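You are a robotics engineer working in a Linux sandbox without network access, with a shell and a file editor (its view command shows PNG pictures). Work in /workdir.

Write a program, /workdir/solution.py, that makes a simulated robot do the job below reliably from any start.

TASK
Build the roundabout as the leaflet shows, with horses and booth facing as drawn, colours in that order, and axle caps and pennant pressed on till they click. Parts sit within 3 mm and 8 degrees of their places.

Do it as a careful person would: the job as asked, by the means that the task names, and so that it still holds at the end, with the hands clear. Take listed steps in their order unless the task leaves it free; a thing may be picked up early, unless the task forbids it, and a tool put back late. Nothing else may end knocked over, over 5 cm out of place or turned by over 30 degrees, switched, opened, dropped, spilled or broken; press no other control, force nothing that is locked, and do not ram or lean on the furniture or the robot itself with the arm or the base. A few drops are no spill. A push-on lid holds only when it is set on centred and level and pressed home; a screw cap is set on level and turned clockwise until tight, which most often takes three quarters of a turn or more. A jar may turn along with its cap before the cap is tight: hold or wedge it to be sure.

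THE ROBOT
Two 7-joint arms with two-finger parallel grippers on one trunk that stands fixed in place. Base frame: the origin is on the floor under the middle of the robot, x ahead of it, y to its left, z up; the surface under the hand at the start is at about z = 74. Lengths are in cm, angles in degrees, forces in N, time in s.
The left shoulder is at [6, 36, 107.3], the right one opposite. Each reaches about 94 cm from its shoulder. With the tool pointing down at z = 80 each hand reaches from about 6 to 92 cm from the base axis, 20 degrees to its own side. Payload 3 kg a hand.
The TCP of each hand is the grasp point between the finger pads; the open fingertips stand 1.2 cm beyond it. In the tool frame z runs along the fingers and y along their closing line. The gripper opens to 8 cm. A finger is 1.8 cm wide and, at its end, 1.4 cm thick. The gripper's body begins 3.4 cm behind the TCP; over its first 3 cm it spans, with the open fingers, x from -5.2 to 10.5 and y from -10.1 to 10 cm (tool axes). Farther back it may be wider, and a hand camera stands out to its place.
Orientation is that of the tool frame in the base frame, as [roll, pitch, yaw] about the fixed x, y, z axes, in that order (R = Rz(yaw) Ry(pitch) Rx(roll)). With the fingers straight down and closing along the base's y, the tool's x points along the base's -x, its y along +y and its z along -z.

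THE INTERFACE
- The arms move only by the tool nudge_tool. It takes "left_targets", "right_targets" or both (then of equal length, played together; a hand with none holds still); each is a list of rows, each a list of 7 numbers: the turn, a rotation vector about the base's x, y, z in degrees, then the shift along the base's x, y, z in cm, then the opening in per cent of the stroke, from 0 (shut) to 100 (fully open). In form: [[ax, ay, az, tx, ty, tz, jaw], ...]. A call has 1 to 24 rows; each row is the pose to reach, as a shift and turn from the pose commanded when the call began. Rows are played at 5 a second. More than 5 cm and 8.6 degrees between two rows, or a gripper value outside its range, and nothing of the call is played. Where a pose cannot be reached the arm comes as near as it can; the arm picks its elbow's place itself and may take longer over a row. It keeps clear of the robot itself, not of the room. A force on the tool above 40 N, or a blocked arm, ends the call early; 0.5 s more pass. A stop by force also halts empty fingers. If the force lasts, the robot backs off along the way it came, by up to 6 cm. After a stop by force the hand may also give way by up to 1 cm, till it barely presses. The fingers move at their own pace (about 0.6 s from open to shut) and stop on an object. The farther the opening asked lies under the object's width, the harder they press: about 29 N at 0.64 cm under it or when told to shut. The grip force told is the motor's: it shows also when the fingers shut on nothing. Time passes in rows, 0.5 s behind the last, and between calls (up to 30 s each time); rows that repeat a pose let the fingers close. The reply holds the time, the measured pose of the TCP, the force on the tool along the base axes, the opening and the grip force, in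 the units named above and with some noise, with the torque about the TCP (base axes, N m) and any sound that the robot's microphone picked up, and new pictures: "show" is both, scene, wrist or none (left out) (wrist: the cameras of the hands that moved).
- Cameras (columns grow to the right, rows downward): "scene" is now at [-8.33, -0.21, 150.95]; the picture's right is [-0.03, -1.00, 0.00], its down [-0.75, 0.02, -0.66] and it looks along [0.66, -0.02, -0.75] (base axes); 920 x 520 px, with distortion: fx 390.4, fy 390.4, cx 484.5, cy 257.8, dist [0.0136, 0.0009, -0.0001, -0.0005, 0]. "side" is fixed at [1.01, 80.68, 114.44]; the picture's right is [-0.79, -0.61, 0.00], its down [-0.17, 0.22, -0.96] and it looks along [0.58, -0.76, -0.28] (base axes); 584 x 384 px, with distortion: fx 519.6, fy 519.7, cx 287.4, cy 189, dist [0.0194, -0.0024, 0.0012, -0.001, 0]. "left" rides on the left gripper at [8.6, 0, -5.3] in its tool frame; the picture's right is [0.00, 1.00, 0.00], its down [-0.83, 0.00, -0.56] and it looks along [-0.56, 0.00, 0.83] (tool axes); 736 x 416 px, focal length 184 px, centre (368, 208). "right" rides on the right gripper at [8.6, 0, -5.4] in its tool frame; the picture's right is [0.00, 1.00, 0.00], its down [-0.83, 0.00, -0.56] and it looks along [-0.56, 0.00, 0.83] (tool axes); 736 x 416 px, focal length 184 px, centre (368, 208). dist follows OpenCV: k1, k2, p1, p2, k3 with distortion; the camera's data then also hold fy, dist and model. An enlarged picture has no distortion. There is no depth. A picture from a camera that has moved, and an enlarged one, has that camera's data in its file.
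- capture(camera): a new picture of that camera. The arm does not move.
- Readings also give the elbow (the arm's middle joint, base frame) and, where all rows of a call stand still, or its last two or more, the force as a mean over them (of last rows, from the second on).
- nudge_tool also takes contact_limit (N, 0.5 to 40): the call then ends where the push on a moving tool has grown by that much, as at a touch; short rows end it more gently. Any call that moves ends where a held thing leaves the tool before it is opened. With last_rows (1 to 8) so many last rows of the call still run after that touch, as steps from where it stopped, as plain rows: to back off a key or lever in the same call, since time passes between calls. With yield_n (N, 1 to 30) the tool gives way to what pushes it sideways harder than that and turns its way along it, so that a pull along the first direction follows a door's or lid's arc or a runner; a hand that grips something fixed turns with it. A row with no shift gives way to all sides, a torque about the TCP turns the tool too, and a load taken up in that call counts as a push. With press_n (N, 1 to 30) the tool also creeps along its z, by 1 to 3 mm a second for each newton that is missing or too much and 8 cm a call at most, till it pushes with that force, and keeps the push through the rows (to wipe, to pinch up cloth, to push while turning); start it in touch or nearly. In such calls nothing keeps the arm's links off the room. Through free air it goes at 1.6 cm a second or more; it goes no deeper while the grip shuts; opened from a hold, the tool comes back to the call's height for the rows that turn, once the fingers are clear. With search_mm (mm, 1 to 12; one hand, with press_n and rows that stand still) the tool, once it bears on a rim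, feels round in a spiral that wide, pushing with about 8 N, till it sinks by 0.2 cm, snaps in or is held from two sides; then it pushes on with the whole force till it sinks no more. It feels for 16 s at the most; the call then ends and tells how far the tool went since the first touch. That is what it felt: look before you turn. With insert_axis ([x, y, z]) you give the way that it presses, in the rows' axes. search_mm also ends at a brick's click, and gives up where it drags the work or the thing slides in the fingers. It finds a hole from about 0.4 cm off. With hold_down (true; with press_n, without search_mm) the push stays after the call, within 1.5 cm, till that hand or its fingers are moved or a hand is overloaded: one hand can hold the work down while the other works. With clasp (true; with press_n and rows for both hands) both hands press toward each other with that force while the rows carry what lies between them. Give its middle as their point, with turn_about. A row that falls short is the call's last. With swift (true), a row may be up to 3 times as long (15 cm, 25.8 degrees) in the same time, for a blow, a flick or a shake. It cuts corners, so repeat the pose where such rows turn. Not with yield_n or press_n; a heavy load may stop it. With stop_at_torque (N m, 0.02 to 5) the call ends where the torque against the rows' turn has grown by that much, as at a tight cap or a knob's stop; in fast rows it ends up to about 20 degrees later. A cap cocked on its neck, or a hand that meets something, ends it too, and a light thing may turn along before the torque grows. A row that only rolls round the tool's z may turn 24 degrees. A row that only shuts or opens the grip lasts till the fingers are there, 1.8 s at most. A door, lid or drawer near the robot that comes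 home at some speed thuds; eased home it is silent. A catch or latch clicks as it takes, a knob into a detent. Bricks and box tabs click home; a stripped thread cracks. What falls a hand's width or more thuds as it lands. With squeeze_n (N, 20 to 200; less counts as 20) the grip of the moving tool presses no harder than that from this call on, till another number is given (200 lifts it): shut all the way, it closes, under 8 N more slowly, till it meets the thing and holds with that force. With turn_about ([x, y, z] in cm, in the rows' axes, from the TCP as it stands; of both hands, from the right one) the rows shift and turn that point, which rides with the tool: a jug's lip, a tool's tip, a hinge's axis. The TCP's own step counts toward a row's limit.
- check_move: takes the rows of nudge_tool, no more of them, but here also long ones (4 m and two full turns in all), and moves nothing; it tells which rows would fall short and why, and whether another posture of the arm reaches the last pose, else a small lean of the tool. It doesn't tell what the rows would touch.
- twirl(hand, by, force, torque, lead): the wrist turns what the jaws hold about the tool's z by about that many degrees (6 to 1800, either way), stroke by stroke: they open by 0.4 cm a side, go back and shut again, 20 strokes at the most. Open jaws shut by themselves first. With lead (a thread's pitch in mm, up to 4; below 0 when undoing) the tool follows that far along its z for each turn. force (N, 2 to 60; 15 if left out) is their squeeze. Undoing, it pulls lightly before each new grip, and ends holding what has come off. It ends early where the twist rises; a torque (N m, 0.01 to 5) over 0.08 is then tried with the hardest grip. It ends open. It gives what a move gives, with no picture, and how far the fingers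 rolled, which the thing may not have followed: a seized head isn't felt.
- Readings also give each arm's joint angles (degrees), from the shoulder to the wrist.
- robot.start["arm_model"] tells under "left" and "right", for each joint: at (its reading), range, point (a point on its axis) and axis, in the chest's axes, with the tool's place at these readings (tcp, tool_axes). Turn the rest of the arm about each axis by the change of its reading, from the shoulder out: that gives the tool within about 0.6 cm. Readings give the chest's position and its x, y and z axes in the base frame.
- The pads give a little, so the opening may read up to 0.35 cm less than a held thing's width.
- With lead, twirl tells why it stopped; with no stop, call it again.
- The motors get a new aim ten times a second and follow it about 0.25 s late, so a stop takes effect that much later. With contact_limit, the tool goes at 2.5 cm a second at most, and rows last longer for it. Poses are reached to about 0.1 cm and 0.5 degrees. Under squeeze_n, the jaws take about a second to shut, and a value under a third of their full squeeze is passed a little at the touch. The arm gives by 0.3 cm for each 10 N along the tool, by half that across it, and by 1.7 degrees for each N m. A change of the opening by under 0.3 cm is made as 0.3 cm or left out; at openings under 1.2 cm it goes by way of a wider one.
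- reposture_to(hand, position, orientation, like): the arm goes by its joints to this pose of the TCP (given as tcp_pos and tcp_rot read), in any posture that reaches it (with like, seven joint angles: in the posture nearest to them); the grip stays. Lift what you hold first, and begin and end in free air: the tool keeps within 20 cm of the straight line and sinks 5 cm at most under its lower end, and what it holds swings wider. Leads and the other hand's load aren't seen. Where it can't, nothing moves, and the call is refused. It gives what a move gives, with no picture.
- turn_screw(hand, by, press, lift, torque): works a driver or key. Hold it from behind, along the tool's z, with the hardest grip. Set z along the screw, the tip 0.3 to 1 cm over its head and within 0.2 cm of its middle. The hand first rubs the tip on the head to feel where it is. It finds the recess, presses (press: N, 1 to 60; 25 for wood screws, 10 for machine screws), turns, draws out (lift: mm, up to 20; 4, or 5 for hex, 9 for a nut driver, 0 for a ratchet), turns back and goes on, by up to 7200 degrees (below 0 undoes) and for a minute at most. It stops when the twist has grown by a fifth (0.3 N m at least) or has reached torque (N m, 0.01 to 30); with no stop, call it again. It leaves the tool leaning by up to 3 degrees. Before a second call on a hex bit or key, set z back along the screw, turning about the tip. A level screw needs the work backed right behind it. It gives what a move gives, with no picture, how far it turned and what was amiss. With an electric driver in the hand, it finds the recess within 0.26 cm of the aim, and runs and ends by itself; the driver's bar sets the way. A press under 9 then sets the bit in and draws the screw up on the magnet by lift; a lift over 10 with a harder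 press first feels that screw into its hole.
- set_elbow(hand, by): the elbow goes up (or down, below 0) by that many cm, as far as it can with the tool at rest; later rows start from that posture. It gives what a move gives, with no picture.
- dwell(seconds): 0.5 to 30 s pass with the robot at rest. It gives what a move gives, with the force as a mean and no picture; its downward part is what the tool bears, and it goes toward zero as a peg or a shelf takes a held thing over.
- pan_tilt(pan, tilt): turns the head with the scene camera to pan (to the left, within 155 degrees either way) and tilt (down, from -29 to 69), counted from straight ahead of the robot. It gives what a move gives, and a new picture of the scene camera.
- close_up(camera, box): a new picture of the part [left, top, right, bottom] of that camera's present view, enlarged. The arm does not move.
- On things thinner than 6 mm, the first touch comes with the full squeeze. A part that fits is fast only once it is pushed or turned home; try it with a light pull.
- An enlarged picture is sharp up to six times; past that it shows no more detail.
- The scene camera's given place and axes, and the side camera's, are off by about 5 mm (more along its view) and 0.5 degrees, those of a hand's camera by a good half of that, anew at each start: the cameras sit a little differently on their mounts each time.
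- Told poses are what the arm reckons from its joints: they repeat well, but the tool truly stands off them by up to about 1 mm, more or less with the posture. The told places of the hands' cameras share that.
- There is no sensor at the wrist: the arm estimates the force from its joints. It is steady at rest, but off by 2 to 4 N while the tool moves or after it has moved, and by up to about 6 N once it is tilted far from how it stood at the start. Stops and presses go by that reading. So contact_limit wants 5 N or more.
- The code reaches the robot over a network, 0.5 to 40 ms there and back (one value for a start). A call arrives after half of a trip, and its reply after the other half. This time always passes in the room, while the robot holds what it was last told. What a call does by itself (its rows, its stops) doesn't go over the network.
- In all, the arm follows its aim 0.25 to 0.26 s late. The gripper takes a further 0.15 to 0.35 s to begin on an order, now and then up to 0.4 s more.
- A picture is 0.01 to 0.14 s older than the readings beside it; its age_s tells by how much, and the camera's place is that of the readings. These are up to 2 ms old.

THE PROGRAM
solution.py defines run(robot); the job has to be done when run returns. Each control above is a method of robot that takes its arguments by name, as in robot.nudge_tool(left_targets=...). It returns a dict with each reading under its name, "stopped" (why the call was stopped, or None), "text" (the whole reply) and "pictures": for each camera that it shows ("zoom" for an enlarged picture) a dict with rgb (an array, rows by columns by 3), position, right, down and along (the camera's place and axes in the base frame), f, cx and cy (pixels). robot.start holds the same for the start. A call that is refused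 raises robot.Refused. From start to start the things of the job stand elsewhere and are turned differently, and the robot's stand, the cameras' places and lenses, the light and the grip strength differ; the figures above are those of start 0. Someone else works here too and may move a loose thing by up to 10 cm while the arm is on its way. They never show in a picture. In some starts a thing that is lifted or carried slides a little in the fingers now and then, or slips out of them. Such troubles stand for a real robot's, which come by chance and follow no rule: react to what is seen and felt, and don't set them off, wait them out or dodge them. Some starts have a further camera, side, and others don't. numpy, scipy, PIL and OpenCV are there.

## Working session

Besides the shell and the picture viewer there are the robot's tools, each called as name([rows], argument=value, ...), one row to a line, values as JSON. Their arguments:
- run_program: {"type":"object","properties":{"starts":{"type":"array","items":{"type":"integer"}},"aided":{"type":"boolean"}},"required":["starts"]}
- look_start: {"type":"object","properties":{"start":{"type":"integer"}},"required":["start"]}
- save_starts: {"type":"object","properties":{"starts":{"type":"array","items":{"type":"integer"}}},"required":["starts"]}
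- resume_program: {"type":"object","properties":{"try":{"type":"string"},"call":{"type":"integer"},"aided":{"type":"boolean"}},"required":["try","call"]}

Start 0 reads:
t: 0.0
left_tcp_pos: [66.57, 21.21, 100.29]
left_tcp_rot: [180.0, 0.0, 180.0]
left_force: [0.0, 0.0, 0.0]
left_wrist_torque: [0.0, 0.0, 0.0]
left_opening: 7.99
left_grasp_force: 0.0
left_joint angles: [8.2, 16.7, 6.0, 106.7, -2.1, 56.6, 15.1]
left_elbow: [22.6, 32.7, 135.2]
right_tcp_pos: [48.09, -33.26, 108.11]
right_tcp_rot: [180.0, 0.0, -179.9]
right_force: [0.0, 0.0, 0.0]
right_wrist_torque: [0.0, 0.0, 0.0]
right_opening: 7.99
right_grasp_force: 0.1
right_joint angles: [0.4, -22.4, 3.1, 140.5, 1.3, 61.8, 2.5]
right_elbow: [1.62, -35.59, 139.7]
chest position: [0.01, -0.0, 107.31]
chest axes: [[1.0, 0.0004, 0.0], [-0.0004, 1.0, 0.0], [0.0, 0.0, 1.0]]
head pan, tilt: [-1.5, 48.5]
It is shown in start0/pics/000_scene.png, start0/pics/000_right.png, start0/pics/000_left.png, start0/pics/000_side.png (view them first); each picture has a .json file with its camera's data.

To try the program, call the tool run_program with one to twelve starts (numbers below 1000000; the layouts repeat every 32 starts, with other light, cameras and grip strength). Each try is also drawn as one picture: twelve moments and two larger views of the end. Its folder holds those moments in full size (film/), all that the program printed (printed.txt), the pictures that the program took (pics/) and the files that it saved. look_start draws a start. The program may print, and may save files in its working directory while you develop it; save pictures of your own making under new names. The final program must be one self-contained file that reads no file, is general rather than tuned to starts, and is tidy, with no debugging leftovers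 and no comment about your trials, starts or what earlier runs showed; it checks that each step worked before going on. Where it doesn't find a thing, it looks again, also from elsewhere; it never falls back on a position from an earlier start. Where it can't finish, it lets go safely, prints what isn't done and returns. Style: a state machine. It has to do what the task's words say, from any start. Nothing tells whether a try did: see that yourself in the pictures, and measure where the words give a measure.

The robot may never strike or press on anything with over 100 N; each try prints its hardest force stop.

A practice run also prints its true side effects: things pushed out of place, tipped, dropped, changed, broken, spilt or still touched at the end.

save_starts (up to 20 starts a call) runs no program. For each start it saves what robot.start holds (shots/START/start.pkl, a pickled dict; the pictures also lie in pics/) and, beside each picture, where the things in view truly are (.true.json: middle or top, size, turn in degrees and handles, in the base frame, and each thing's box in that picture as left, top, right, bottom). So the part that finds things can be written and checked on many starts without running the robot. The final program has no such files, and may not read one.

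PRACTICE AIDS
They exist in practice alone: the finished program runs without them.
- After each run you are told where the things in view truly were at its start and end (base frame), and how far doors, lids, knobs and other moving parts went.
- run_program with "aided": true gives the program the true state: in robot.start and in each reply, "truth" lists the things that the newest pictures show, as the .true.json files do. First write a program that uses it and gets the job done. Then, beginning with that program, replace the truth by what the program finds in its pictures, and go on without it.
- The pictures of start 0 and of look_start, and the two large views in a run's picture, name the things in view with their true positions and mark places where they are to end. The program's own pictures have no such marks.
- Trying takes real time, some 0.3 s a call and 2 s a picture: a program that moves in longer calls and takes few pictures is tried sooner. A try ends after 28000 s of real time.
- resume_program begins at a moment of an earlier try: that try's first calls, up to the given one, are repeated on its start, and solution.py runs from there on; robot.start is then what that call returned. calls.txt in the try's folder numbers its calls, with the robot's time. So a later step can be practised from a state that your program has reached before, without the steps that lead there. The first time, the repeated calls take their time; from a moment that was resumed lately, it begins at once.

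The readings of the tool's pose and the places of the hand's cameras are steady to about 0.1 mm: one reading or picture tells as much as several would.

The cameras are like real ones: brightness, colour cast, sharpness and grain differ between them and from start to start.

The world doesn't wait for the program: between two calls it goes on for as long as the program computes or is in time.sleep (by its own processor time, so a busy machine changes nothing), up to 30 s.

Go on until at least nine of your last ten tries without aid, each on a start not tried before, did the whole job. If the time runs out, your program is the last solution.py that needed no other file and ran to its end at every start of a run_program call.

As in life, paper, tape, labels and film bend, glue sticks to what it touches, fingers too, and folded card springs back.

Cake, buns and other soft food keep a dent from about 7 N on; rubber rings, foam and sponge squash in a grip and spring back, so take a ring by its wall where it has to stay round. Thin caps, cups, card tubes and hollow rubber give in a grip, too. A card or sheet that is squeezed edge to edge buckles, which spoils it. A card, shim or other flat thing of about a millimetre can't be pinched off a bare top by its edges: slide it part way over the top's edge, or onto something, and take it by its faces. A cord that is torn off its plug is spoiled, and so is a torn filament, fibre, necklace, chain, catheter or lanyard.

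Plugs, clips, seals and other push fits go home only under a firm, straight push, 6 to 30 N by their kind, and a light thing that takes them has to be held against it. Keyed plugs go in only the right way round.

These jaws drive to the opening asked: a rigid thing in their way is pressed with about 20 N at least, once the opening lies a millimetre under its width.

```bash
cd /workdir; ls -laR . | head -50; for f in start0/pics/*.json; do echo $f; cat $f; echo; done; nproc; free -g; python3 --version
```

```text
.:
total 16
drwxr-xr-x  4 agent agent 4096 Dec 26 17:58 .
drwxr-xr-x 22 root  root  4096 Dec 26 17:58 ..
drwxr-xr-x  2 agent agent 4096 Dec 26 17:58 pics
drwxr-xr-x  3 agent agent 4096 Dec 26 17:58 start0

./pics:
total 8
drwxr-xr-x 2 agent agent 4096 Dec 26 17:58 .
drwxr-xr-x 4 agent agent 4096 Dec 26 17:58 ..

./start0:
total 12
drwxr-xr-x 3 agent agent 4096 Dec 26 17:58 .
drwxr-xr-x 4 agent agent 4096 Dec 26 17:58 ..
drwxr-xr-x 2 agent agent 4096 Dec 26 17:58 pics

./start0/pics:
total 1716
drwxr-xr-x 2 agent agent   4096 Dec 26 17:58 .
drwxr-xr-x 3 agent agent   4096 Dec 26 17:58 ..
-rw-r--r-- 1 agent agent    193 Jan  1  1970 000_left.json
-rw-r--r-- 1 agent agent 398382 Jan  1  1970 000_left.png
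-rw-r--r-- 1 agent agent    193 Jan  1  1970 000_right.json
-rw-r--r-- 1 agent agent 387224 Jan  1  1970 000_right.png
-rw-r--r-- 1 agent agent    275 Jan  1  1970 000_scene.json
-rw-r--r-- 1 agent agent 648537 Jan  1  1970 000_scene.png
-rw-r--r-- 1 agent agent    274 Jan  1  1970 000_side.json
-rw-r--r-- 1 agent agent 287830 Jan  1  1970 000_side.png
start0/pics/000_left.json
{"position": [58.13, 21.18, 105.64], "right": [-0.0007, 1.0, 0.0002], "down": [0.8264, 0.0005, 0.5632], "along": [0.5632, 0.0006, -0.8264], "f": 183.7, "cx": 368.0, "cy": 208.0, "age_s": 0.084}
start0/pics/000_right.json
{"position": [39.46, -33.3, 113.5], "right": [-0.0018, 1.0, -0.0002], "down": [0.8264, 0.0016, 0.5631], "along": [0.5631, 0.0008, -0.8264], "f": 183.7, "cx": 368.0, "cy": 208.0, "age_s": 0.097}
start0/pics/000_scene.json
{"position": [-8.33, -0.21, 150.95], "right": [-0.0257, -0.9997, 0.0], "down": [-0.7488, 0.0193, -0.6625], "along": [0.6623, -0.017, -0.7491], "f": 390.4, "cx": 484.5, "cy": 257.8, "fy": 390.4, "dist": [0.0136, 0.0009, -0.0001, -0.0005, 0], "model": "radial", "age_s": 0.104}
start0/pics/000_side.json
{"position": [1.01, 80.68, 114.44], "right": [-0.7943, -0.6075, 0.0], "down": [-0.1687, 0.2205, -0.9607], "along": [0.5836, -0.7631, -0.2776], "f": 519.6, "cx": 287.4, "cy": 189.0, "fy": 519.7, "dist": [0.0194, -0.0024, 0.0012, -0.001, 0], "model": "radial", "age_s": 0.098}
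2
               total        used        free      shared  buff/cache   available
Mem:               3           0           3           0           0           3
Swap:              0           0           0
Python 3.13.15
```

View /workdir/start0/pics/000_scene.png

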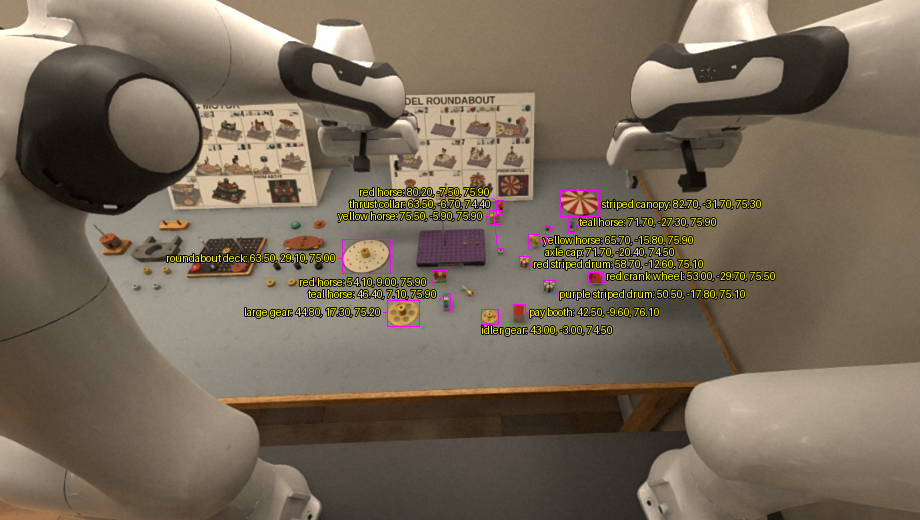

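View /workdir/start0/pics/000_right.png

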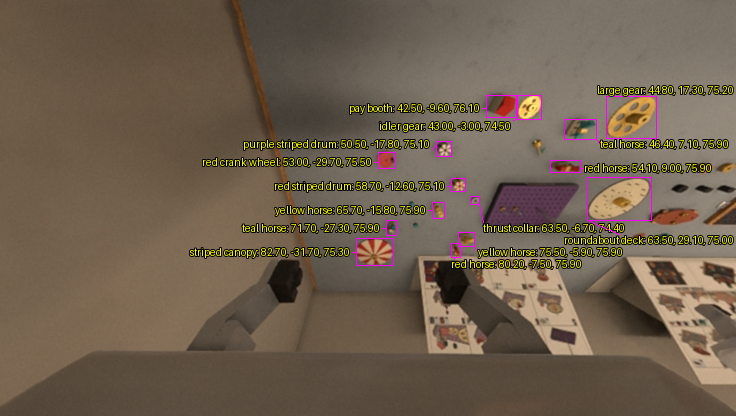

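View /workdir/start0/pics/000_left.png

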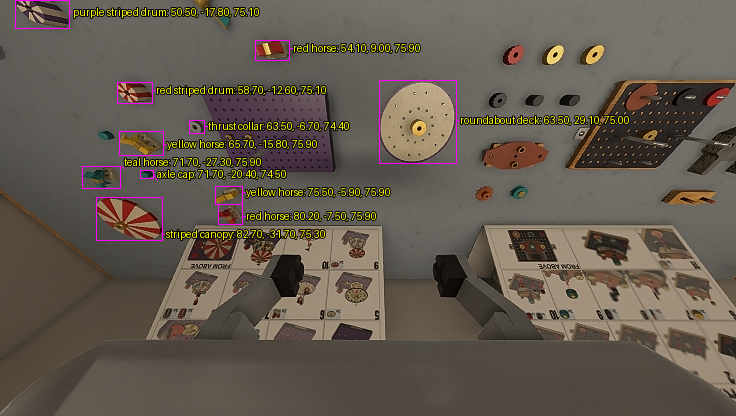

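View /workdir/start0/pics/000_side.png

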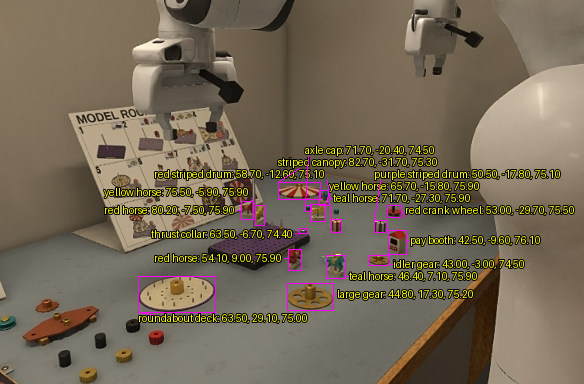

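save_starts(starts=[0,1,2,3,4,5,6,7,8,9,10,11,12,13,14,15])

```text
shots/0: start.pkl, pics/000_scene.true.json, pics/000_right.true.json, pics/000_left.true.json, pics/000_side.true.json
shots/1: start.pkl, pics/000_scene.true.json, pics/000_right.true.json, pics/000_left.true.json, pics/000_side.true.json
shots/2: start.pkl, pics/000_scene.true.json, pics/000_right.true.json, pics/000_left.true.json, pics/000_side.true.json
shots/3: start.pkl, pics/000_scene.true.json, pics/000_right.true.json, pics/000_left.true.json, pics/000_side.true.json
shots/4: start.pkl, pics/000_scene.true.json, pics/000_right.true.json, pics/000_left.true.json, pics/000_side.true.json
shots/5: start.pkl, pics/000_scene.true.json, pics/000_right.true.json, pics/000_left.true.json, pics/000_side.true.json
shots/6: start.pkl, pics/000_scene.true.json, pics/000_right.true.json, pics/000_left.true.json, pics/000_side.true.json
shots/7: start.pkl, pics/000_scene.true.json, pics/000_right.true.json, pics/000_left.true.json, pics/000_side.true.json
shots/8: start.pkl, pics/000_scene.true.json, pics/000_right.true.json, pics/000_left.true.json, pics/000_side.true.json
shots/9: start.pkl, pics/000_scene.true.json, pics/000_right.true.json, pics/000_left.true.json, pics/000_side.true.json
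shots/10: start.pkl, pics/000_scene.true.json, pics/000_right.true.json, pics/000_left.true.json, pics/000_side.true.json
shots/11: start.pkl, pics/000_scene.true.json, pics/000_right.true.json, pics/000_left.true.json, pics/000_side.true.json
shots/12: start.pkl, pics/000_scene.true.json, pics/000_right.true.json, pics/000_left.true.json, pics/000_side.true.json
shots/13: start.pkl, pics/000_scene.true.json, pics/000_right.true.json, pics/000_left.true.json, pics/000_side.true.json
shots/14: start.pkl, pics/000_scene.true.json, pics/000_right.true.json, pics/000_left.true.json, pics/000_side.true.json
shots/15: start.pkl, pics/000_scene.true.json, pics/000_right.true.json, pics/000_left.true.json, pics/000_side.true.json
```

save_starts(starts=[16,17,18,19,20,21,22,23,24,25,26,27,28,29,30,31])

```text
shots/16: start.pkl, pics/000_scene.true.json, pics/000_right.true.json, pics/000_left.true.json, pics/000_side.true.json
shots/17: start.pkl, pics/000_scene.true.json, pics/000_right.true.json, pics/000_left.true.json, pics/000_side.true.json
shots/18: start.pkl, pics/000_scene.true.json, pics/000_right.true.json, pics/000_left.true.json, pics/000_side.true.json
shots/19: start.pkl, pics/000_scene.true.json, pics/000_right.true.json, pics/000_left.true.json, pics/000_side.true.json
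shots/20: start.pkl, pics/000_scene.true.json, pics/000_right.true.json, pics/000_left.true.json, pics/000_side.true.json
shots/21: start.pkl, pics/000_scene.true.json, pics/000_right.true.json, pics/000_left.true.json, pics/000_side.true.json
shots/22: start.pkl, pics/000_scene.true.json, pics/000_right.true.json, pics/000_left.true.json, pics/000_side.true.json
shots/23: start.pkl, pics/000_scene.true.json, pics/000_right.true.json, pics/000_left.true.json, pics/000_side.true.json
shots/24: start.pkl, pics/000_scene.true.json, pics/000_right.true.json, pics/000_left.true.json, pics/000_side.true.json
shots/25: start.pkl, pics/000_scene.true.json, pics/000_right.true.json, pics/000_left.true.json, pics/000_side.true.json
shots/26: start.pkl, pics/000_scene.true.json, pics/000_right.true.json, pics/000_left.true.json, pics/000_side.true.json
shots/27: start.pkl, pics/000_scene.true.json, pics/000_right.true.json, pics/000_left.true.json, pics/000_side.true.json
shots/28: start.pkl, pics/000_scene.true.json, pics/000_right.true.json, pics/000_left.true.json, pics/000_side.true.json
shots/29: start.pkl, pics/000_scene.true.json, pics/000_right.true.json, pics/000_left.true.json, pics/000_side.true.json
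shots/30: start.pkl, pics/000_scene.true.json, pics/000_right.true.json, pics/000_left.true.json, pics/000_side.true.json
shots/31: start.pkl, pics/000_scene.true.json, pics/000_right.true.json, pics/000_left.true.json, pics/000_side.true.json
```

```bash
cd /workdir; ls -R shots/0; cat shots/0/pics/000_scene.true.json; echo; python3 -c "
import pickle
d=pickle.load(open('shots/0/start.pkl','rb'))
for k,v in d.items():
    if k!='pictures': print(k,':',v)
for k,v in d['pictures'].items():
    print(k,{a:(b if a!='rgb' else b.shape) for a,b in v.items()})
"; pip list 2>/dev/null
```

```text
shots/0:
pics
start.pkl

shots/0/pics:
000_left.json
000_left.png
000_left.true.json
000_right.json
000_right.png
000_right.true.json
000_scene.json
000_scene.png
000_scene.true.json
000_side.json
000_side.png
000_side.true.json
{"time_s": 0.0, "things": [{"name": "thrust collar", "centre": [63.5, -6.7, 74.4], "size": [1.8, 1.8, 0.8], "yaw": 61.0, "tilt": 0, "foot_top_z": [74.0, 74.8], "box": [497, 248, 503, 255]}, {"name": "large gear", "centre": [44.8, 17.3, 75.2], "size": [7.0, 7.0, 2.4], "yaw": 26.0, "tilt": 0, "foot_top_z": [74.0, 76.4], "box": [387, 300, 419, 326]}, {"name": "idler gear", "centre": [43.0, -3.0, 74.5], "size": [3.7, 3.7, 1.1], "yaw": -11.0, "tilt": 0, "foot_top_z": [74.0, 75.1], "box": [481, 309, 498, 324]}, {"name": "red crank wheel", "centre": [53.0, -29.7, 75.5], "size": [3.6, 3.6, 3.0], "yaw": 108.0, "tilt": 0, "foot_top_z": [74.0, 77.0], "box": [588, 272, 602, 283]}, {"name": "pay booth", "centre": [42.5, -9.6, 76.1], "size": [3.0, 2.2, 4.3], "yaw": 164.0, "tilt": 0, "foot_top_z": [74.0, 78.3], "box": [513, 304, 525, 323]}, {"name": "roundabout deck", "centre": [63.5, 29.1, 75.0], "size": [12.3, 12.3, 2.0], "yaw": -28.0, "tilt": 0, "foot_top_z": [74.0, 76.0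], "box": [342, 239, 390, 273]}, {"name": "red horse", "centre": [54.1, 9.0, 75.9], "size": [3.3, 1.4, 3.9], "yaw": 98.0, "tilt": 0, "foot_top_z": [74.0, 77.9], "box": [433, 270, 447, 283]}, {"name": "teal horse", "centre": [71.7, -27.3, 75.9], "size": [3.3, 1.4, 3.9], "yaw": 158.0, "tilt": 0, "foot_top_z": [74.0, 77.9], "box": [568, 217, 575, 232]}, {"name": "yellow horse", "centre": [75.5, -5.9, 75.9], "size": [3.3, 1.4, 3.9], "yaw": -77.0, "tilt": 0, "foot_top_z": [74.0, 77.9], "box": [489, 210, 501, 224]}, {"name": "red horse", "centre": [80.2, -7.5, 75.9], "size": [3.3, 1.4, 3.9], "yaw": -162.0, "tilt": 0, "foot_top_z": [74.0, 77.9], "box": [496, 200, 503, 214]}, {"name": "teal horse", "centre": [46.4, 7.1, 75.9], "size": [3.3, 1.4, 3.9], "yaw": 178.0, "tilt": 0, "foot_top_z": [74.0, 77.9], "box": [443, 293, 450, 311]}, {"name": "yellow horse", "centre": [65.7, -15.8, 75.9], "size": [3.3, 1.4, 3.9], "yaw": -148.0, "tilt": 0, "foot_top_z": [74.0, 77.9], "box": [528, 234, 539, 249]}, {"name": "purple striped drum", "centre": [50.5, -17.8, 75.1], "size": [2.4, 2.4, 2.2], "yaw": 42.0, "tilt": 0, "foot_top_z": [74.0, 76.2], "box": [543, 280, 555, 293]}, {"name": "red striped drum", "centre": [58.7, -12.6, 75.1], "size": [2.4, 2.4, 2.2], "yaw": 60.0, "tilt": 0, "foot_top_z": [74.0, 76.2], "box": [519, 256, 529, 269]}, {"name": "striped canopy", "centre": [82.7, -31.7, 75.3], "size": [11.4, 11.4, 2.7], "yaw": -91.0, "tilt": 0, "foot_top_z": [74.0, 76.7], "box": [560, 190, 598, 216]}, {"name": "axle cap", "centre": [71.7, -20.4, 74.5], "size": [1.3, 1.3, 1.1], "yaw": 88.0, "tilt": 0, "foot_top_z": [74.0, 75.1], "box": [545, 226, 550, 231]}]}
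stopped : None
text : t: 0.0
left_tcp_pos: [66.57, 21.21, 100.29]
left_tcp_rot: [180.0, 0.0, 180.0]
left_force: [0.0, 0.0, 0.0]
left_wrist_torque: [0.0, 0.0, 0.0]
left_opening: 7.99
left_grasp_force: 0.0
left_joint angles: [8.2, 16.7, 6.0, 106.7, -2.1, 56.6, 15.1]
left_elbow: [22.6, 32.7, 135.2]
right_tcp_pos: [48.09, -33.26, 108.11]
right_tcp_rot: [180.0, 0.0, -179.9]
right_force: [0.0, 0.0, 0.0]
right_wrist_torque: [0.0, 0.0, 0.0]
right_opening: 7.99
right_grasp_force: 0.1
right_joint angles: [0.4, -22.4, 3.1, 140.5, 1.3, 61.8, 2.5]
right_elbow: [1.62, -35.59, 139.7]
chest position: [0.01, -0.0, 107.31]
chest axes: [[1.0, 0.0004, 0.0], [-0.0004, 1.0, 0.0], [0.0, 0.0, 1.0]]
head pan, tilt: [-1.5, 48.5]
t : 0.0
left_tcp_pos : [66.57, 21.21, 100.29]
left_tcp_rot : [180.0, 0.0, 180.0]
left_force : [0.0, 0.0, 0.0]
left_wrist_torque : [0.0, 0.0, 0.0]
left_opening : 7.99
left_grasp_force : 0.0
left_joint angles : [8.2, 16.7, 6.0, 106.7, -2.1, 56.6, 15.1]
left_elbow : [22.6, 32.7, 135.2]
right_tcp_pos : [48.09, -33.26, 108.11]
right_tcp_rot : [180.0, 0.0, -179.9]
right_force : [0.0, 0.0, 0.0]
right_wrist_torque : [0.0, 0.0, 0.0]
right_opening : 7.99
right_grasp_force : 0.1
right_joint angles : [0.4, -22.4, 3.1, 140.5, 1.3, 61.8, 2.5]
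right_elbow : [1.62, -35.59, 139.7]
chest position : [0.01, -0.0, 107.31]
chest axes : [[1.0, 0.0004, 0.0], [-0.0004, 1.0, 0.0], [0.0, 0.0, 1.0]]
head pan, tilt : [-1.5, 48.5]
arm_model : {'left': {'at': [8.21, 16.71, 5.99, 106.73, -2.05, 56.65, 15.09], 'range': [[-164.0, 164.0], [-99.0, 99.0], [-164.0, 164.0], [6.0, 174.0], [-164.0, 164.0], [-33.0, 179.0], [-209.0, 119.0]], 'point': [[6.0, 36.0, 0.0], [6.0, 36.0, 0.0], [14.99, 34.7, 30.27], [22.65, 32.73, 27.91], [58.08, 23.49, 13.69], [58.08, 23.49, 13.69], [66.58, 21.2, 2.99]], 'axis': [[0.0, 0.0, -1.0], [0.1429, 0.9897, 0.0], [-0.2846, 0.0411, -0.9578], [0.241, 0.9701, -0.03], [-0.8067, 0.2174, 0.5496], [0.2601, 0.9656, -0.0001], [-0.0003, 0.0001, 1.0]], 'slides': [False, False, False, False, False, False, False], 'tcp': [66.58, 21.2, -7.01], 'tool_axes': [[-1.0, -0.0002, -0.0003], [-0.0002, 1.0, -0.0001], [0.0003, -0.0001, -1.0]]}, 'right': {'at': [0.4, -22.4, 3.06, 140.51, 1.29, 61.85, 2.54], 'range': [[-164.0, 164.0], [-99.0, 99.0], [-164.0, 164.0], [6.0, 174.0], [-164.0, 164.0], [-33.0, 179.0], [-209.0, 119.0]], 'point': [[6.0, -36.0, 0.0], [6.0, -36.0, 0.0], [-6.04, -36.08, 29.22], [1.57, -35.59, 32.36], [39.28, -33.69, 21.52], [39.28, -33.69, 21.52], [48.07, -33.29, 10.82]], 'axis': [[0.0, 0.0, 1.0], [-0.007, 1.0, 0.0], [-0.381, -0.0027, 0.9246], [-0.0563, 0.9982, -0.0203], [0.8809, 0.0401, -0.4716], [-0.0457, 0.999, -0.0004], [0.0002, -0.0004, -1.0]], 'slides': [False, False, False, False, False, False, False], 'tcp': [48.07, -33.29, 0.82], 'tool_axes': [[-1.0, -0.0014, -0.0002], [-0.0014, 1.0, -0.0004], [0.0002, -0.0004, -1.0]]}}
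scene {'position': array([ -8.33,  -0.21, 150.95]), 'right': array([-0.0257, -0.9997,  0.    ]), 'down': array([-0.7488,  0.0193, -0.6625]), 'along': array([ 0.6623, -0.017 , -0.7491]), 'f': 390.4, 'cx': 484.5, 'cy': 257.8, 'fy': 390.4, 'dist': array([ 0.0136,  0.0009, -0.0001, -0.0005,  0.    ]), 'model': 'radial', 'age_s': 0.104, 'rgb': (520, 920, 3)}
right {'position': array([ 39.46, -33.3 , 113.5 ]), 'right': array([-1.8e-03,  1.0e+00, -2.0e-04]), 'down': array([0.8264, 0.0016, 0.5631]), 'along': array([ 5.631e-01,  8.000e-04, -8.264e-01]), 'f': 183.7, 'cx': 368.0, 'cy': 208.0, 'age_s': 0.097, 'rgb': (416, 736, 3)}
left {'position': array([ 58.13,  21.18, 105.64]), 'right': array([-7.e-04,  1.e+00,  2.e-04]), 'down': array([8.264e-01, 5.000e-04, 5.632e-01]), 'along': array([ 5.632e-01,  6.000e-04, -8.264e-01]), 'f': 183.7, 'cx': 368.0, 'cy': 208.0, 'age_s': 0.084, 'rgb': (416, 736, 3)}
side {'position': array([  1.01,  80.68, 114.44]), 'right': array([-0.7943, -0.6075,  0.    ]), 'down': array([-0.1687,  0.2205, -0.9607]), 'along': array([ 0.5836, -0.7631, -0.2776]), 'f': 519.6, 'cx': 287.4, 'cy': 189.0, 'fy': 519.7, 'dist': array([ 0.0194, -0.0024,  0.0012, -0.001 ,  0.    ]), 'model': 'radial', 'age_s': 0.098, 'rgb': (384, 584, 3)}
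```

```bash
cd /workdir; mkdir -p dev; cat > dev/mont.py <<'E'
import pickle,numpy as np,cv2,sys
from PIL import Image
for part in range(4):
    ims=[]
    for s in range(part*8,part*8+8):
        d=pickle.load(open(f'shots/{s}/start.pkl','rb'))
        im=d['pictures']['scene']['rgb'].copy()
        cv2.putText(im,str(s),(10,500),0,1,(255,255,0),2)
        ims.append(im[:, :])
    rows=[np.hstack(ims[i:i+2]) for i in range(0,8,2)]
    Image.fromarray(np.vstack(rows)).save(f'dev/m{part}.png')
E
python3 dev/mont.py; python3 - <<'E'
import pickle,json
for s in range(32):
    d=pickle.load(open(f'/workdir/shots/{s}/start.pkl','rb'))
    t=json.load(open(f'/workdir/shots/{s}/pics/000_scene.true.json'))
    print(s,d['left_tcp_pos'],d['right_tcp_pos'],d['head pan, tilt'],list(d['pictures']),d['chest position'],len(t['things']),t['things'][0]['foot_top_z'], d['pictures']['scene']['f'],d['pictures']['left']['f'])
E
```

```text
0 [66.57, 21.21, 100.29] [48.09, -33.26, 108.11] [-1.5, 48.5] ['scene', 'right', 'left', 'side'] [0.01, -0.0, 107.31] 16 [74.0, 74.8] 390.4 183.7
1 [59.47, 10.09, 106.22] [51.14, -29.94, 102.35] [0.8, 47.5] ['scene', 'right', 'left', 'side'] [-0.01, 0.01, 107.32] 16 [74.0, 74.8] 332.1 183.7
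2 [63.97, 16.54, 99.55] [52.09, -28.43, 108.77] [-6.8, 44.1] ['scene', 'right', 'left', 'side'] [0.0, -0.02, 107.29] 16 [74.0, 74.8] 442.5 183.7
3 [51.24, 16.44, 107.02] [60.81, -33.05, 103.53] [3.2, 48.9] ['scene', 'right', 'left', 'side'] [-0.01, -0.02, 107.3] 16 [74.0, 74.8] 359.4 183.7
4 [61.75, 31.5, 103.64] [52.91, -17.26, 107.3] [0.7, 47.1] ['scene', 'right', 'left', 'side'] [-0.0, 0.0, 107.29] 16 [74.0, 74.8] 319.0 183.7
5 [47.98, 7.29, 99.29] [53.7, -29.76, 99.84] [0.0, 47.0] ['scene', 'right', 'left', 'side'] [0.0, -0.0, 107.29] 16 [74.0, 74.8] 391.8 183.7
6 [57.99, 19.02, 100.33] [49.89, -28.5, 103.64] [-2.6, 46.2] ['scene', 'right', 'left', 'side'] [0.01, -0.0, 107.29] 16 [74.0, 74.8] 401.6 183.7
7 [52.95, 19.66, 108.22] [52.64, -21.19, 101.69] [2.1, 46.9] ['scene', 'right', 'left', 'side'] [-0.01, 0.01, 107.3] 16 [74.0, 74.8] 337.1 183.7
8 [57.07, 12.47, 101.85] [46.25, -26.82, 102.95] [-1.1, 49.6] ['scene', 'right', 'left', 'side'] [0.01, 0.0, 107.29] 16 [74.0, 74.8] 432.0 183.7
9 [48.07, 22.53, 104.43] [53.87, -19.42, 105.66] [5.5, 47.7] ['scene', 'right', 'left', 'side'] [-0.01, -0.01, 107.32] 16 [74.0, 74.8] 387.3 183.7
10 [58.41, 9.69, 98.29] [61.7, -32.57, 104.77] [5.6, 47.7] ['scene', 'right', 'left', 'side'] [0.01, 0.01, 107.31] 16 [74.0, 74.8] 424.0 183.7
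11 [56.37, 23.74, 98.49] [49.59, -29.49, 98.9] [-4.3, 49.9] ['scene', 'right', 'left', 'side'] [-0.0, 0.0, 107.29] 16 [74.0, 74.8] 358.1 183.7
12 [52.27, 13.1, 106.1] [51.19, -30.58, 100.58] [2.1, 48.3] ['scene', 'right', 'left', 'side'] [-0.0, -0.0, 107.31] 16 [74.0, 74.8] 317.6 183.7
13 [66.28, 21.79, 107.94] [58.41, -34.45, 108.8] [-5.0, 48.4] ['scene', 'right', 'left', 'side'] [0.01, 0.01, 107.3] 16 [74.0, 74.8] 375.4 183.7
14 [50.69, 23.87, 107.62] [59.56, -30.63, 105.9] [0.1, 49.7] ['scene', 'right', 'left', 'side'] [-0.0, -0.01, 107.3] 16 [74.0, 74.8] 443.2 183.7
15 [49.87, 22.93, 104.49] [56.17, -20.55, 103.24] [1.8, 47.3] ['scene', 'right', 'left', 'side'] [0.01, -0.0, 107.3] 16 [74.0, 74.8] 416.7 183.7
16 [44.78, 25.82, 106.82] [53.36, -20.45, 108.61] [0.2, 46.6] ['scene', 'right', 'left', 'side'] [-0.0, -0.01, 107.29] 16 [74.0, 74.8] 420.9 183.7
17 [47.61, 24.9, 107.24] [56.13, -19.93, 102.33] [-2.0, 48.6] ['scene', 'right', 'left', 'side'] [0.01, 0.01, 107.31] 16 [74.0, 74.8] 447.0 183.7
18 [61.6, 27.51, 102.79] [60.76, -27.28, 106.0] [6.6, 47.1] ['scene', 'right', 'left', 'side'] [0.01, 0.01, 107.3] 16 [74.0, 74.8] 393.4 183.7
19 [60.23, 22.55, 102.34] [48.28, -23.15, 100.71] [-1.4, 46.7] ['scene', 'right', 'left', 'side'] [0.01, -0.0, 107.29] 16 [74.0, 74.8] 338.2 183.7
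20 [51.52, 22.64, 106.78] [65.54, -20.34, 99.73] [-15.4, 39.0] ['scene', 'right', 'left', 'side'] [0.01, -0.0, 107.3] 16 [74.0, 74.8] 370.3 183.7
21 [62.35, 0.95, 103.95] [45.67, -43.97, 105.82] [-5.4, 48.2] ['scene', 'right', 'left', 'side'] [0.0, -0.0, 107.29] 16 [74.0, 74.8] 422.2 183.7
22 [57.68, 21.18, 109.04] [51.12, -28.38, 101.5] [8.4, 51.2] ['scene', 'right', 'left', 'side'] [-0.01, 0.0, 107.29] 16 [74.0, 74.8] 359.5 183.7
23 [56.33, 23.83, 101.05] [52.39, -25.28, 100.02] [-1.2, 50.3] ['scene', 'right', 'left', 'side'] [0.01, 0.0, 107.29] 16 [74.0, 74.8] 361.9 183.7
24 [56.42, 20.2, 102.73] [59.51, -21.08, 100.06] [-7.9, 50.3] ['scene', 'right', 'left', 'side'] [-0.0, 0.01, 107.29] 16 [74.0, 74.8] 334.8 183.7
25 [62.21, 15.96, 99.26] [60.28, -34.54, 105.67] [0.8, 50.4] ['scene', 'right', 'left', 'side'] [0.01, -0.01, 107.31] 16 [74.0, 74.8] 422.5 183.7
26 [59.16, 20.45, 106.51] [44.65, -26.55, 98.58] [-1.2, 47.3] ['scene', 'right', 'left', 'side'] [0.01, -0.0, 107.3] 16 [74.0, 74.8] 380.2 183.7
27 [56.79, 23.81, 99.04] [48.02, -22.1, 104.94] [-7.0, 51.8] ['scene', 'right', 'left', 'side'] [-0.01, 0.01, 107.3] 16 [74.0, 74.8] 345.0 183.7
28 [47.37, 20.22, 101.69] [53.54, -29.87, 99.09] [1.1, 47.3] ['scene', 'right', 'left', 'side'] [0.01, -0.01, 107.3] 16 [74.0, 74.8] 392.2 183.7
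29 [64.74, 14.3, 108.98] [46.85, -30.66, 101.85] [-11.5, 49.3] ['scene', 'right', 'left', 'side'] [-0.0, -0.01, 107.3] 16 [74.0, 74.8] 345.9 183.7
30 [62.84, 14.16, 98.37] [53.86, -22.59, 108.49] [-5.8, 48.3] ['scene', 'right', 'left', 'side'] [-0.01, -0.01, 107.29] 16 [74.0, 74.8] 387.2 183.7
31 [51.42, 14.63, 106.19] [56.06, -30.15, 98.66] [1.8, 49.4] ['scene', 'right', 'left', 'side'] [-0.02, 0.01, 107.29] 16 [74.0, 74.8] 354.8 183.7
```

View /workdir/dev/m0.png

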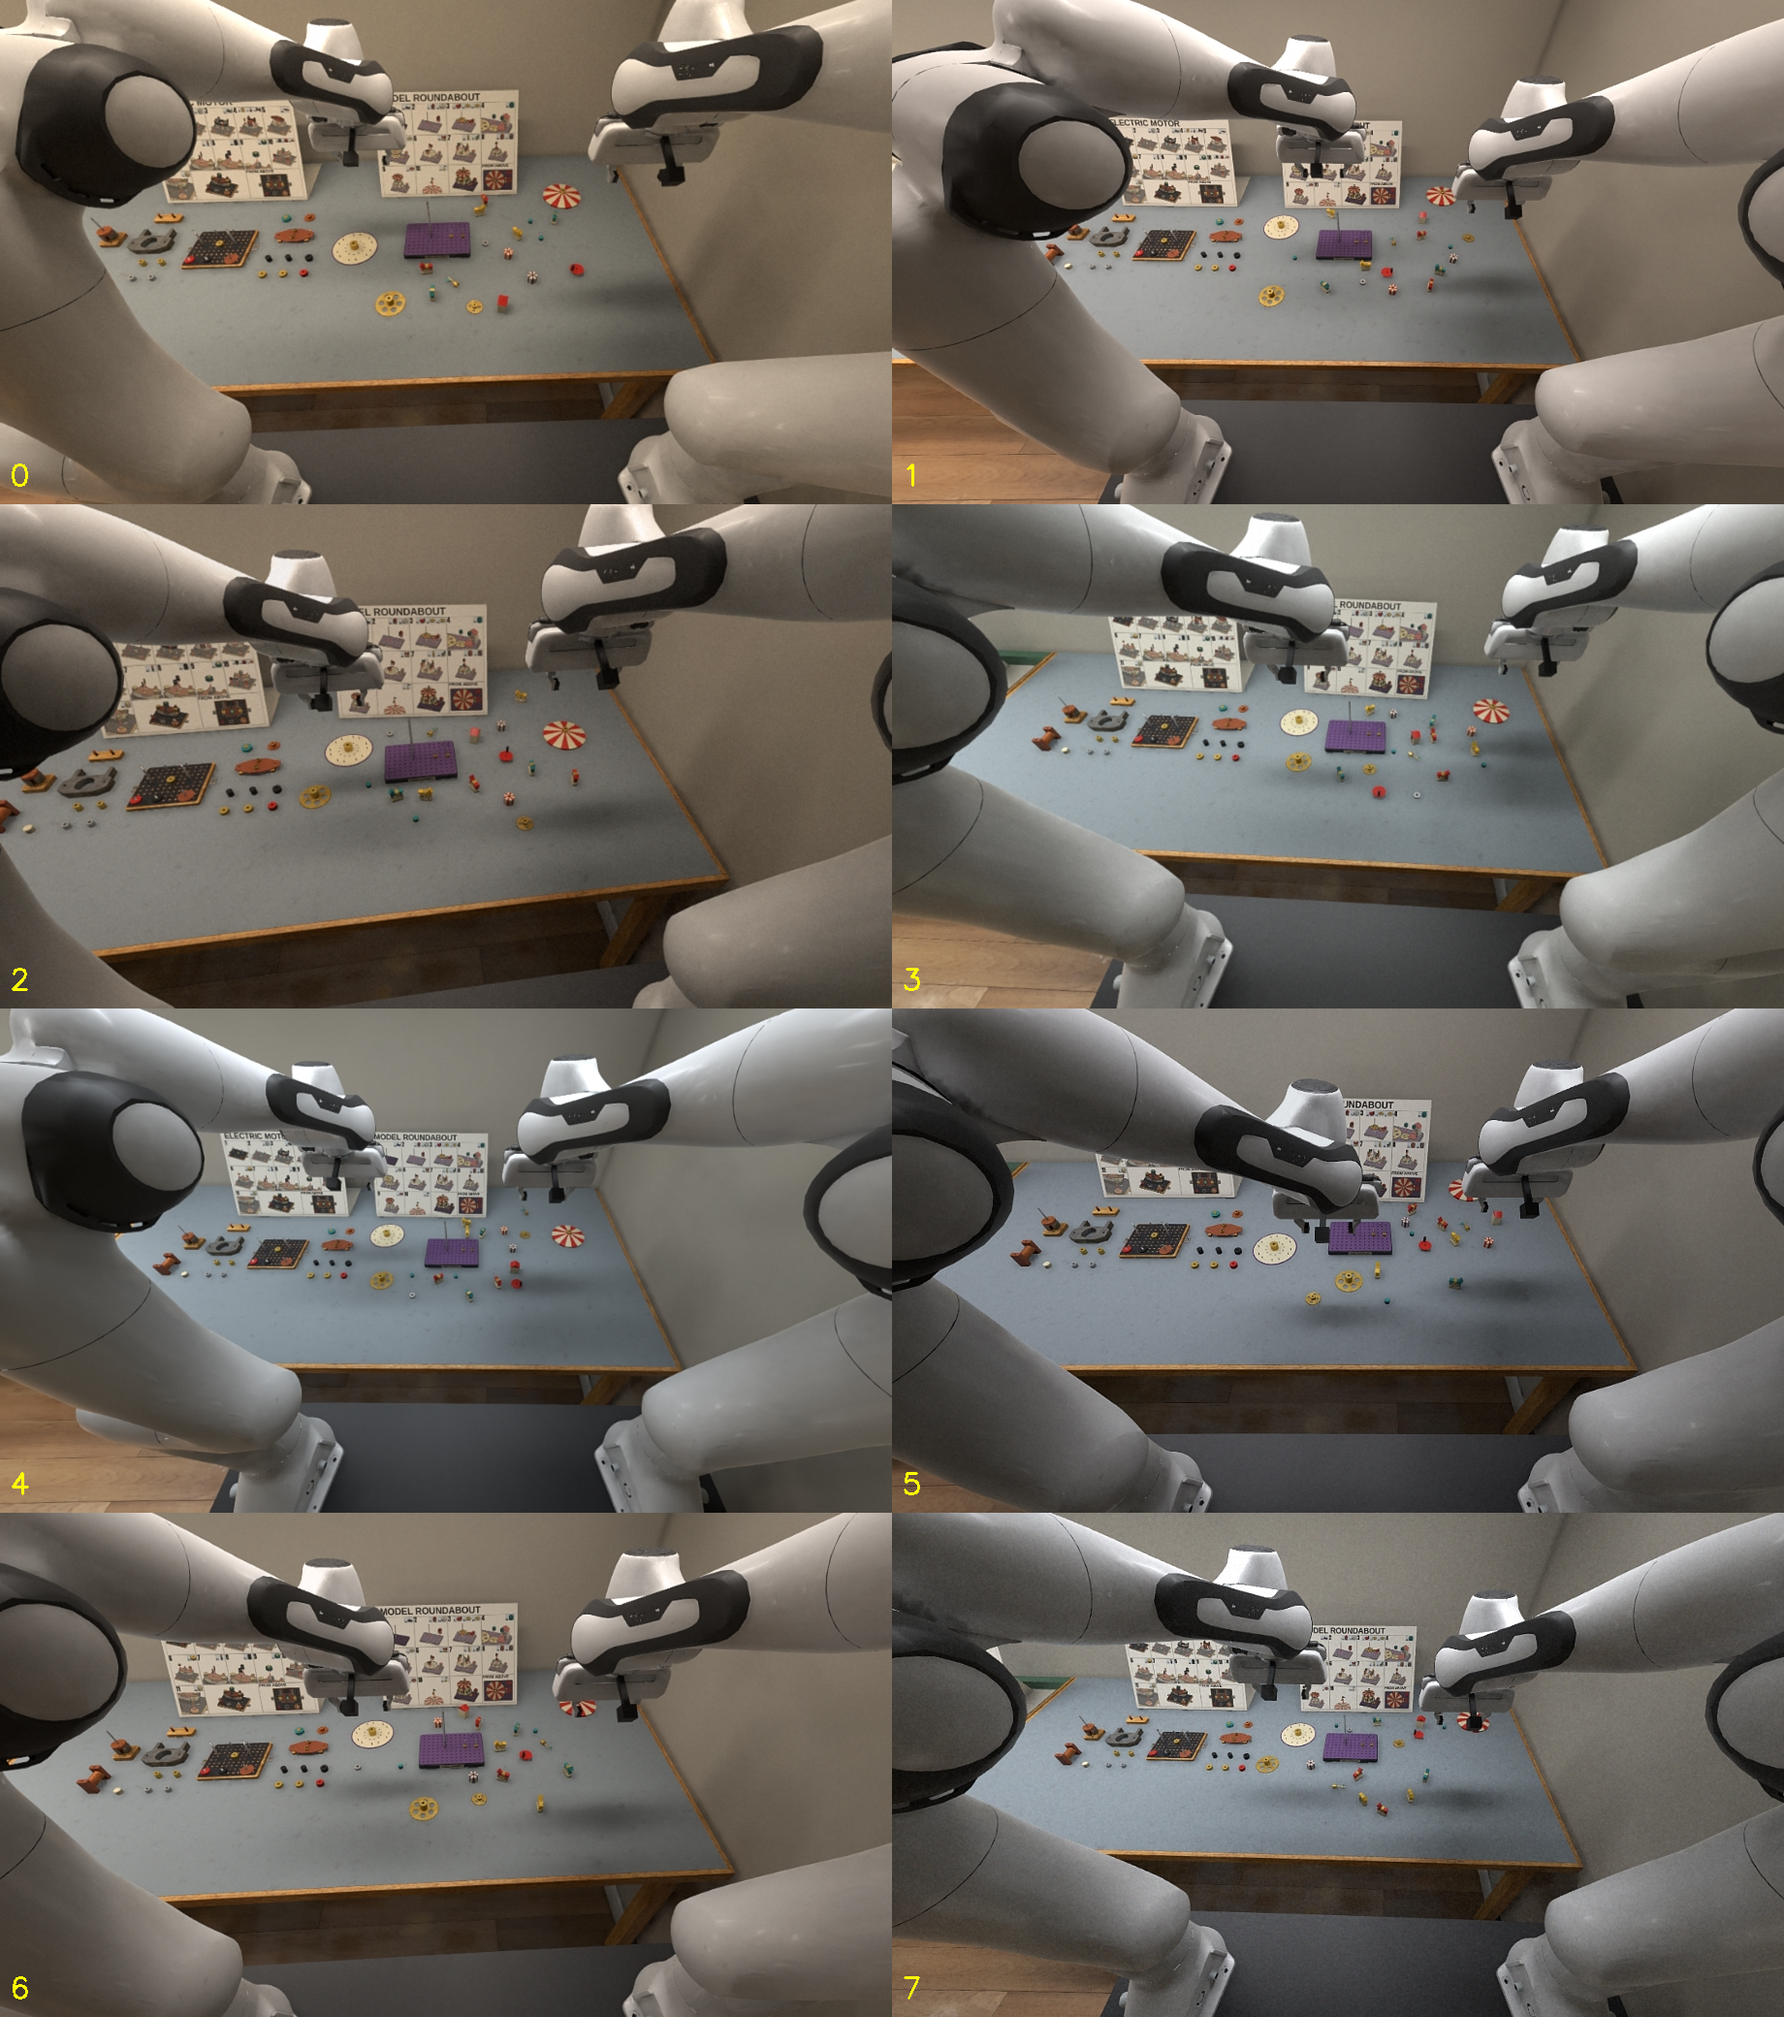

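```bash
cd /workdir; cat > dev/lib0.py <<'E'
import numpy as np, cv2, time, pickle
from scipy.spatial.transform import Rotation as Rot
from PIL import Image
def rpy(r): return Rot.from_euler('xyz', r, degrees=True)
def down(yaw=0, pitch=0):
    return Rot.from_euler('z', yaw, degrees=True)*Rot.from_euler('y', -pitch, degrees=True)*rpy([180,0,180])
class Arm:
    def __init__(s, robot, side):
        s.robot=robot; s.side=side; s.last=robot.start
        s.p=np.array(robot.start[side+'_tcp_pos'],float); s.R=rpy(robot.start[side+'_tcp_rot']); s.jaw=100
    def move(s, p=None, R=None, jaw=None, step=4.5, hold=1, **kw):
        p=s.p if p is None else np.array(p,float); R=s.R if R is None else R
        if jaw is not None: s.jaw=jaw
        while True:
            dp=p-s.p; rv=(R*s.R.inv()).as_rotvec(degrees=True)
            n=int(max(1,np.ceil(np.linalg.norm(dp)/step),np.ceil(np.linalg.norm(rv)/8)))
            m=min(n,24-hold)
            rows=[[*(rv*i/n),*(dp*i/n),s.jaw] for i in range(1,m+1)]
            rows=[[float(v) for v in r] for r in rows]
            rows+=[rows[-1]]*hold
            r=s.robot.nudge_tool(**{s.side+'_targets':rows},**kw)
            s.last=r
            s.p=s.p+dp*m/n; s.R=Rot.from_rotvec(rv*m/n,degrees=True)*s.R
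            if r['stopped']:
                s.p=np.array(r[s.side+'_tcp_pos'],float); s.R=rpy(r[s.side+'_tcp_rot']); return r
            if m==n: return r
def save(name,pic):
    Image.fromarray(pic['rgb']).save(name+'.png')
    pickle.dump(pic,open(name+'.pkl','wb'))
E
cat dev/lib0.py > solution.py; cat >> solution.py <<'E'
def run(robot):
    L=Arm(robot,'left'); R=Arm(robot,'right')
    r=L.move([45,50,108]); print(r['text'])
    r=robot.close_up(camera='scene',box=[385,85,545,205]); print(r['text']); print({k:(v if k!='rgb' else v.shape) for k,v in r['pictures']['zoom'].items()})
    save('leaf_scene',r['pictures']['zoom'])
    r=R.move([68,3,108],down(0,30),show='wrist'); print(r['text'])
    save('leaf_hand',r['pictures']['right'])
    for i,box in enumerate([[200,60,536,300],[250,80,372,180],[368,80,490,180]]):
        r=robot.close_up(camera='right',box=box); print(r['text']);print({k:(v if k!='rgb' else v.shape) for k,v in r['pictures']['zoom'].items()})
        save(f'leaf_hand{i}',r['pictures']['zoom'])
E
```

```text
(no output)
```

run_program(starts=[0], aided=true)

```text
start 0: the program ran to its end; ended at 6 s after 6 calls; force stops 0; side effects: none; picture: runs/003_start0/film.png
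truly, at the start (base frame, cm): thrust collar middle [63.5, -6.7, 74.4], turned 61.0 degrees; large gear middle [44.8, 17.3, 75.2], turned 26.0 degrees; idler gear middle [43.0, -3.0, 74.5], turned -11.0 degrees; red crank wheel middle [53.0, -29.7, 75.5], turned 108.0 degrees; pay booth middle [42.5, -9.6, 76.1], turned 164.0 degrees; roundabout deck middle [63.5, 29.1, 75.0], turned -28.0 degrees; red horse middle [54.1, 9.0, 75.9], turned 98.0 degrees; teal horse middle [71.7, -27.3, 75.9], turned 158.0 degrees; yellow horse middle [75.5, -5.9, 75.9], turned -77.0 degrees; red horse middle [80.2, -7.5, 75.9], turned -162.0 degrees; teal horse middle [46.4, 7.1, 75.9], turned 178.0 degrees; yellow horse middle [65.7, -15.8, 75.9], turned -148.0 degrees; purple striped drum middle [50.5, -17.8, 75.1], turned 42.0 degrees; red striped drum middle [58.7, -12.6, 75.1], turned 60.0 degrees; striped canopy middle [82.7, -31.7, 75.3], turned -91.0 degrees; axle cap middle [71.7, -20.4, 74.5], turned 88.0 degrees
truly, at the end (base frame, cm): thrust collar middle [63.5, -6.7, 74.4], turned 61.0 degrees; large gear middle [44.8, 17.3, 75.2], turned 26.0 degrees; idler gear middle [43.0, -3.0, 74.5], turned -11.0 degrees; red crank wheel middle [53.0, -29.7, 75.5], turned 108.0 degrees; pay booth middle [42.5, -9.6, 76.1], turned 164.0 degrees; roundabout deck middle [63.5, 29.1, 75.0], turned -28.0 degrees; red horse middle [54.1, 9.0, 75.9], turned 98.0 degrees; teal horse middle [71.7, -27.3, 75.9], turned 158.0 degrees; yellow horse middle [75.5, -5.9, 75.9], turned -77.0 degrees; red horse middle [80.2, -7.5, 75.9], turned -162.0 degrees; teal horse middle [46.4, 7.1, 75.9], turned 178.0 degrees; yellow horse middle [65.7, -15.8, 75.9], turned -148.0 degrees; purple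 striped drum middle [50.5, -17.8, 75.1], turned 42.0 degrees; red striped drum middle [58.7, -12.6, 75.1], turned 60.0 degrees; striped canopy middle [82.7, -31.7, 75.3], turned -91.0 degrees; axle cap middle [71.7, -20.4, 74.5], turned 88.0 degrees
6.7, 139.49]
right_tcp_pos: [48.08, -33.26, 108.12]
right_tcp_rot: [180.0, 0.0, -179.9]
right_force: [-0.4, -0.1, -0.7]
right_wrist_torque: [0.01, 0.01, -0.18]
right_opening: 7.99
right_grasp_force: 0.0
right_joint angles: [0.4, -22.4, 3.1, 140.5, 1.3, 61.9, 2.5]
right_elbow: [1.62, -35.59, 139.7]
left joints allow a turn about the tool's z of: [240.0, -190.0]
chest position: [-0.0, -0.0, 107.31]
chest axes: [[1.0, 0.0002, 0.0], [-0.0002, 1.0, 0.0], [0.0, 0.0, 1.0]]
head pan, tilt: [-1.5, 48.5]
4.33 times; it has an f, cx and cy of its own
{'position': array([ -8.34,  -0.21, 150.95]), 'right': array([-0.0259, -0.9997,  0.    ]), 'down': array([-0.7488,  0.0194, -0.6625]), 'along': array([ 0.6623, -0.0172, -0.749 ]), 'f': 1689.4, 'cx': 543.9, 'cy': 745.6, 'age_s': 0.101, 'rgb': (518, 920, 3)}
t: 5.7
left_tcp_pos: [44.98, 49.98, 108.01]
left_tcp_rot: [180.0, 0.0, 180.0]
left_force: [0.5, -1.2, -2.4]
left_wrist_torque: [0.11, 0.19, 0.07]
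left_opening: 7.99
left_grasp_force: 0.1
left_joint angles: [-8.3, -24.1, -10.6, 141.8, -4.9, 62.0, -15.7]
left_elbow: [0.31, 36.7, 139.49]
right_tcp_pos: [67.98, 2.97, 108.0]
right_tcp_rot: [179.9, 29.8, 179.9]
right_force: [0.1, -0.2, -0.1]
right_wrist_torque: [-0.1, 0.17, -0.11]
right_opening: 7.99
right_grasp_force: 0.1
right_joint angles: [18.4, 22.1, 18.5, 96.0, -35.3, 42.6, 56.4]
right_elbow: [23.31, -27.49, 133.6]
right joints allow a turn about the tool's z of: [70.0, -280.0]
chest position: [0.01, -0.0, 107.31]
chest axes: [[1.0, 0.0001, 0.0], [-0.0001, 1.0, 0.0], [0.0, 0.0, 1.0]]
head pan, tilt: [-1.5, 48.5]
1.73 times; it has an f, cx and cy of its own
{'position': array([ 57.8 ,   3.  , 108.39]), 'right': array([7.0e-04, 1.0e+00, 1.3e-03]), 'down': array([ 0.4375, -0.0014,  0.8992]), 'along': array([ 8.992e-01, -1.000e-04, -4.375e-01]), 'f': 318.5, 'cx': 368.0, 'cy': 256.5, 'age_s': 0.101, 'rgb': (416, 736, 3)}
4.16 times; it has an f, cx and cy of its own
{'position': array([ 57.8 ,   3.  , 108.39]), 'right': array([7.0e-04, 1.0e+00, 1.3e-03]), 'down': array([ 0.4374, -0.0015,  0.8992]), 'along': array([ 8.992e-01, -1.000e-04, -4.374e-01]), 'f': 764.4, 'cx': 605.1, 'cy': 532.5, 'age_s': 0.095, 'rgb': (416, 736, 3)}
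4.16 times; it has an f, cx and cy of its own
{'position': array([ 57.8 ,   2.99, 108.39]), 'right': array([7.0e-04, 1.0e+00, 1.3e-03]), 'down': array([ 0.4374, -0.0015,  0.8992]), 'along': array([ 0.8992, -0.    , -0.4374]), 'f': 764.4, 'cx': 114.2, 'cy': 532.5, 'age_s': 0.088, 'rgb': (416, 736, 3)}
```

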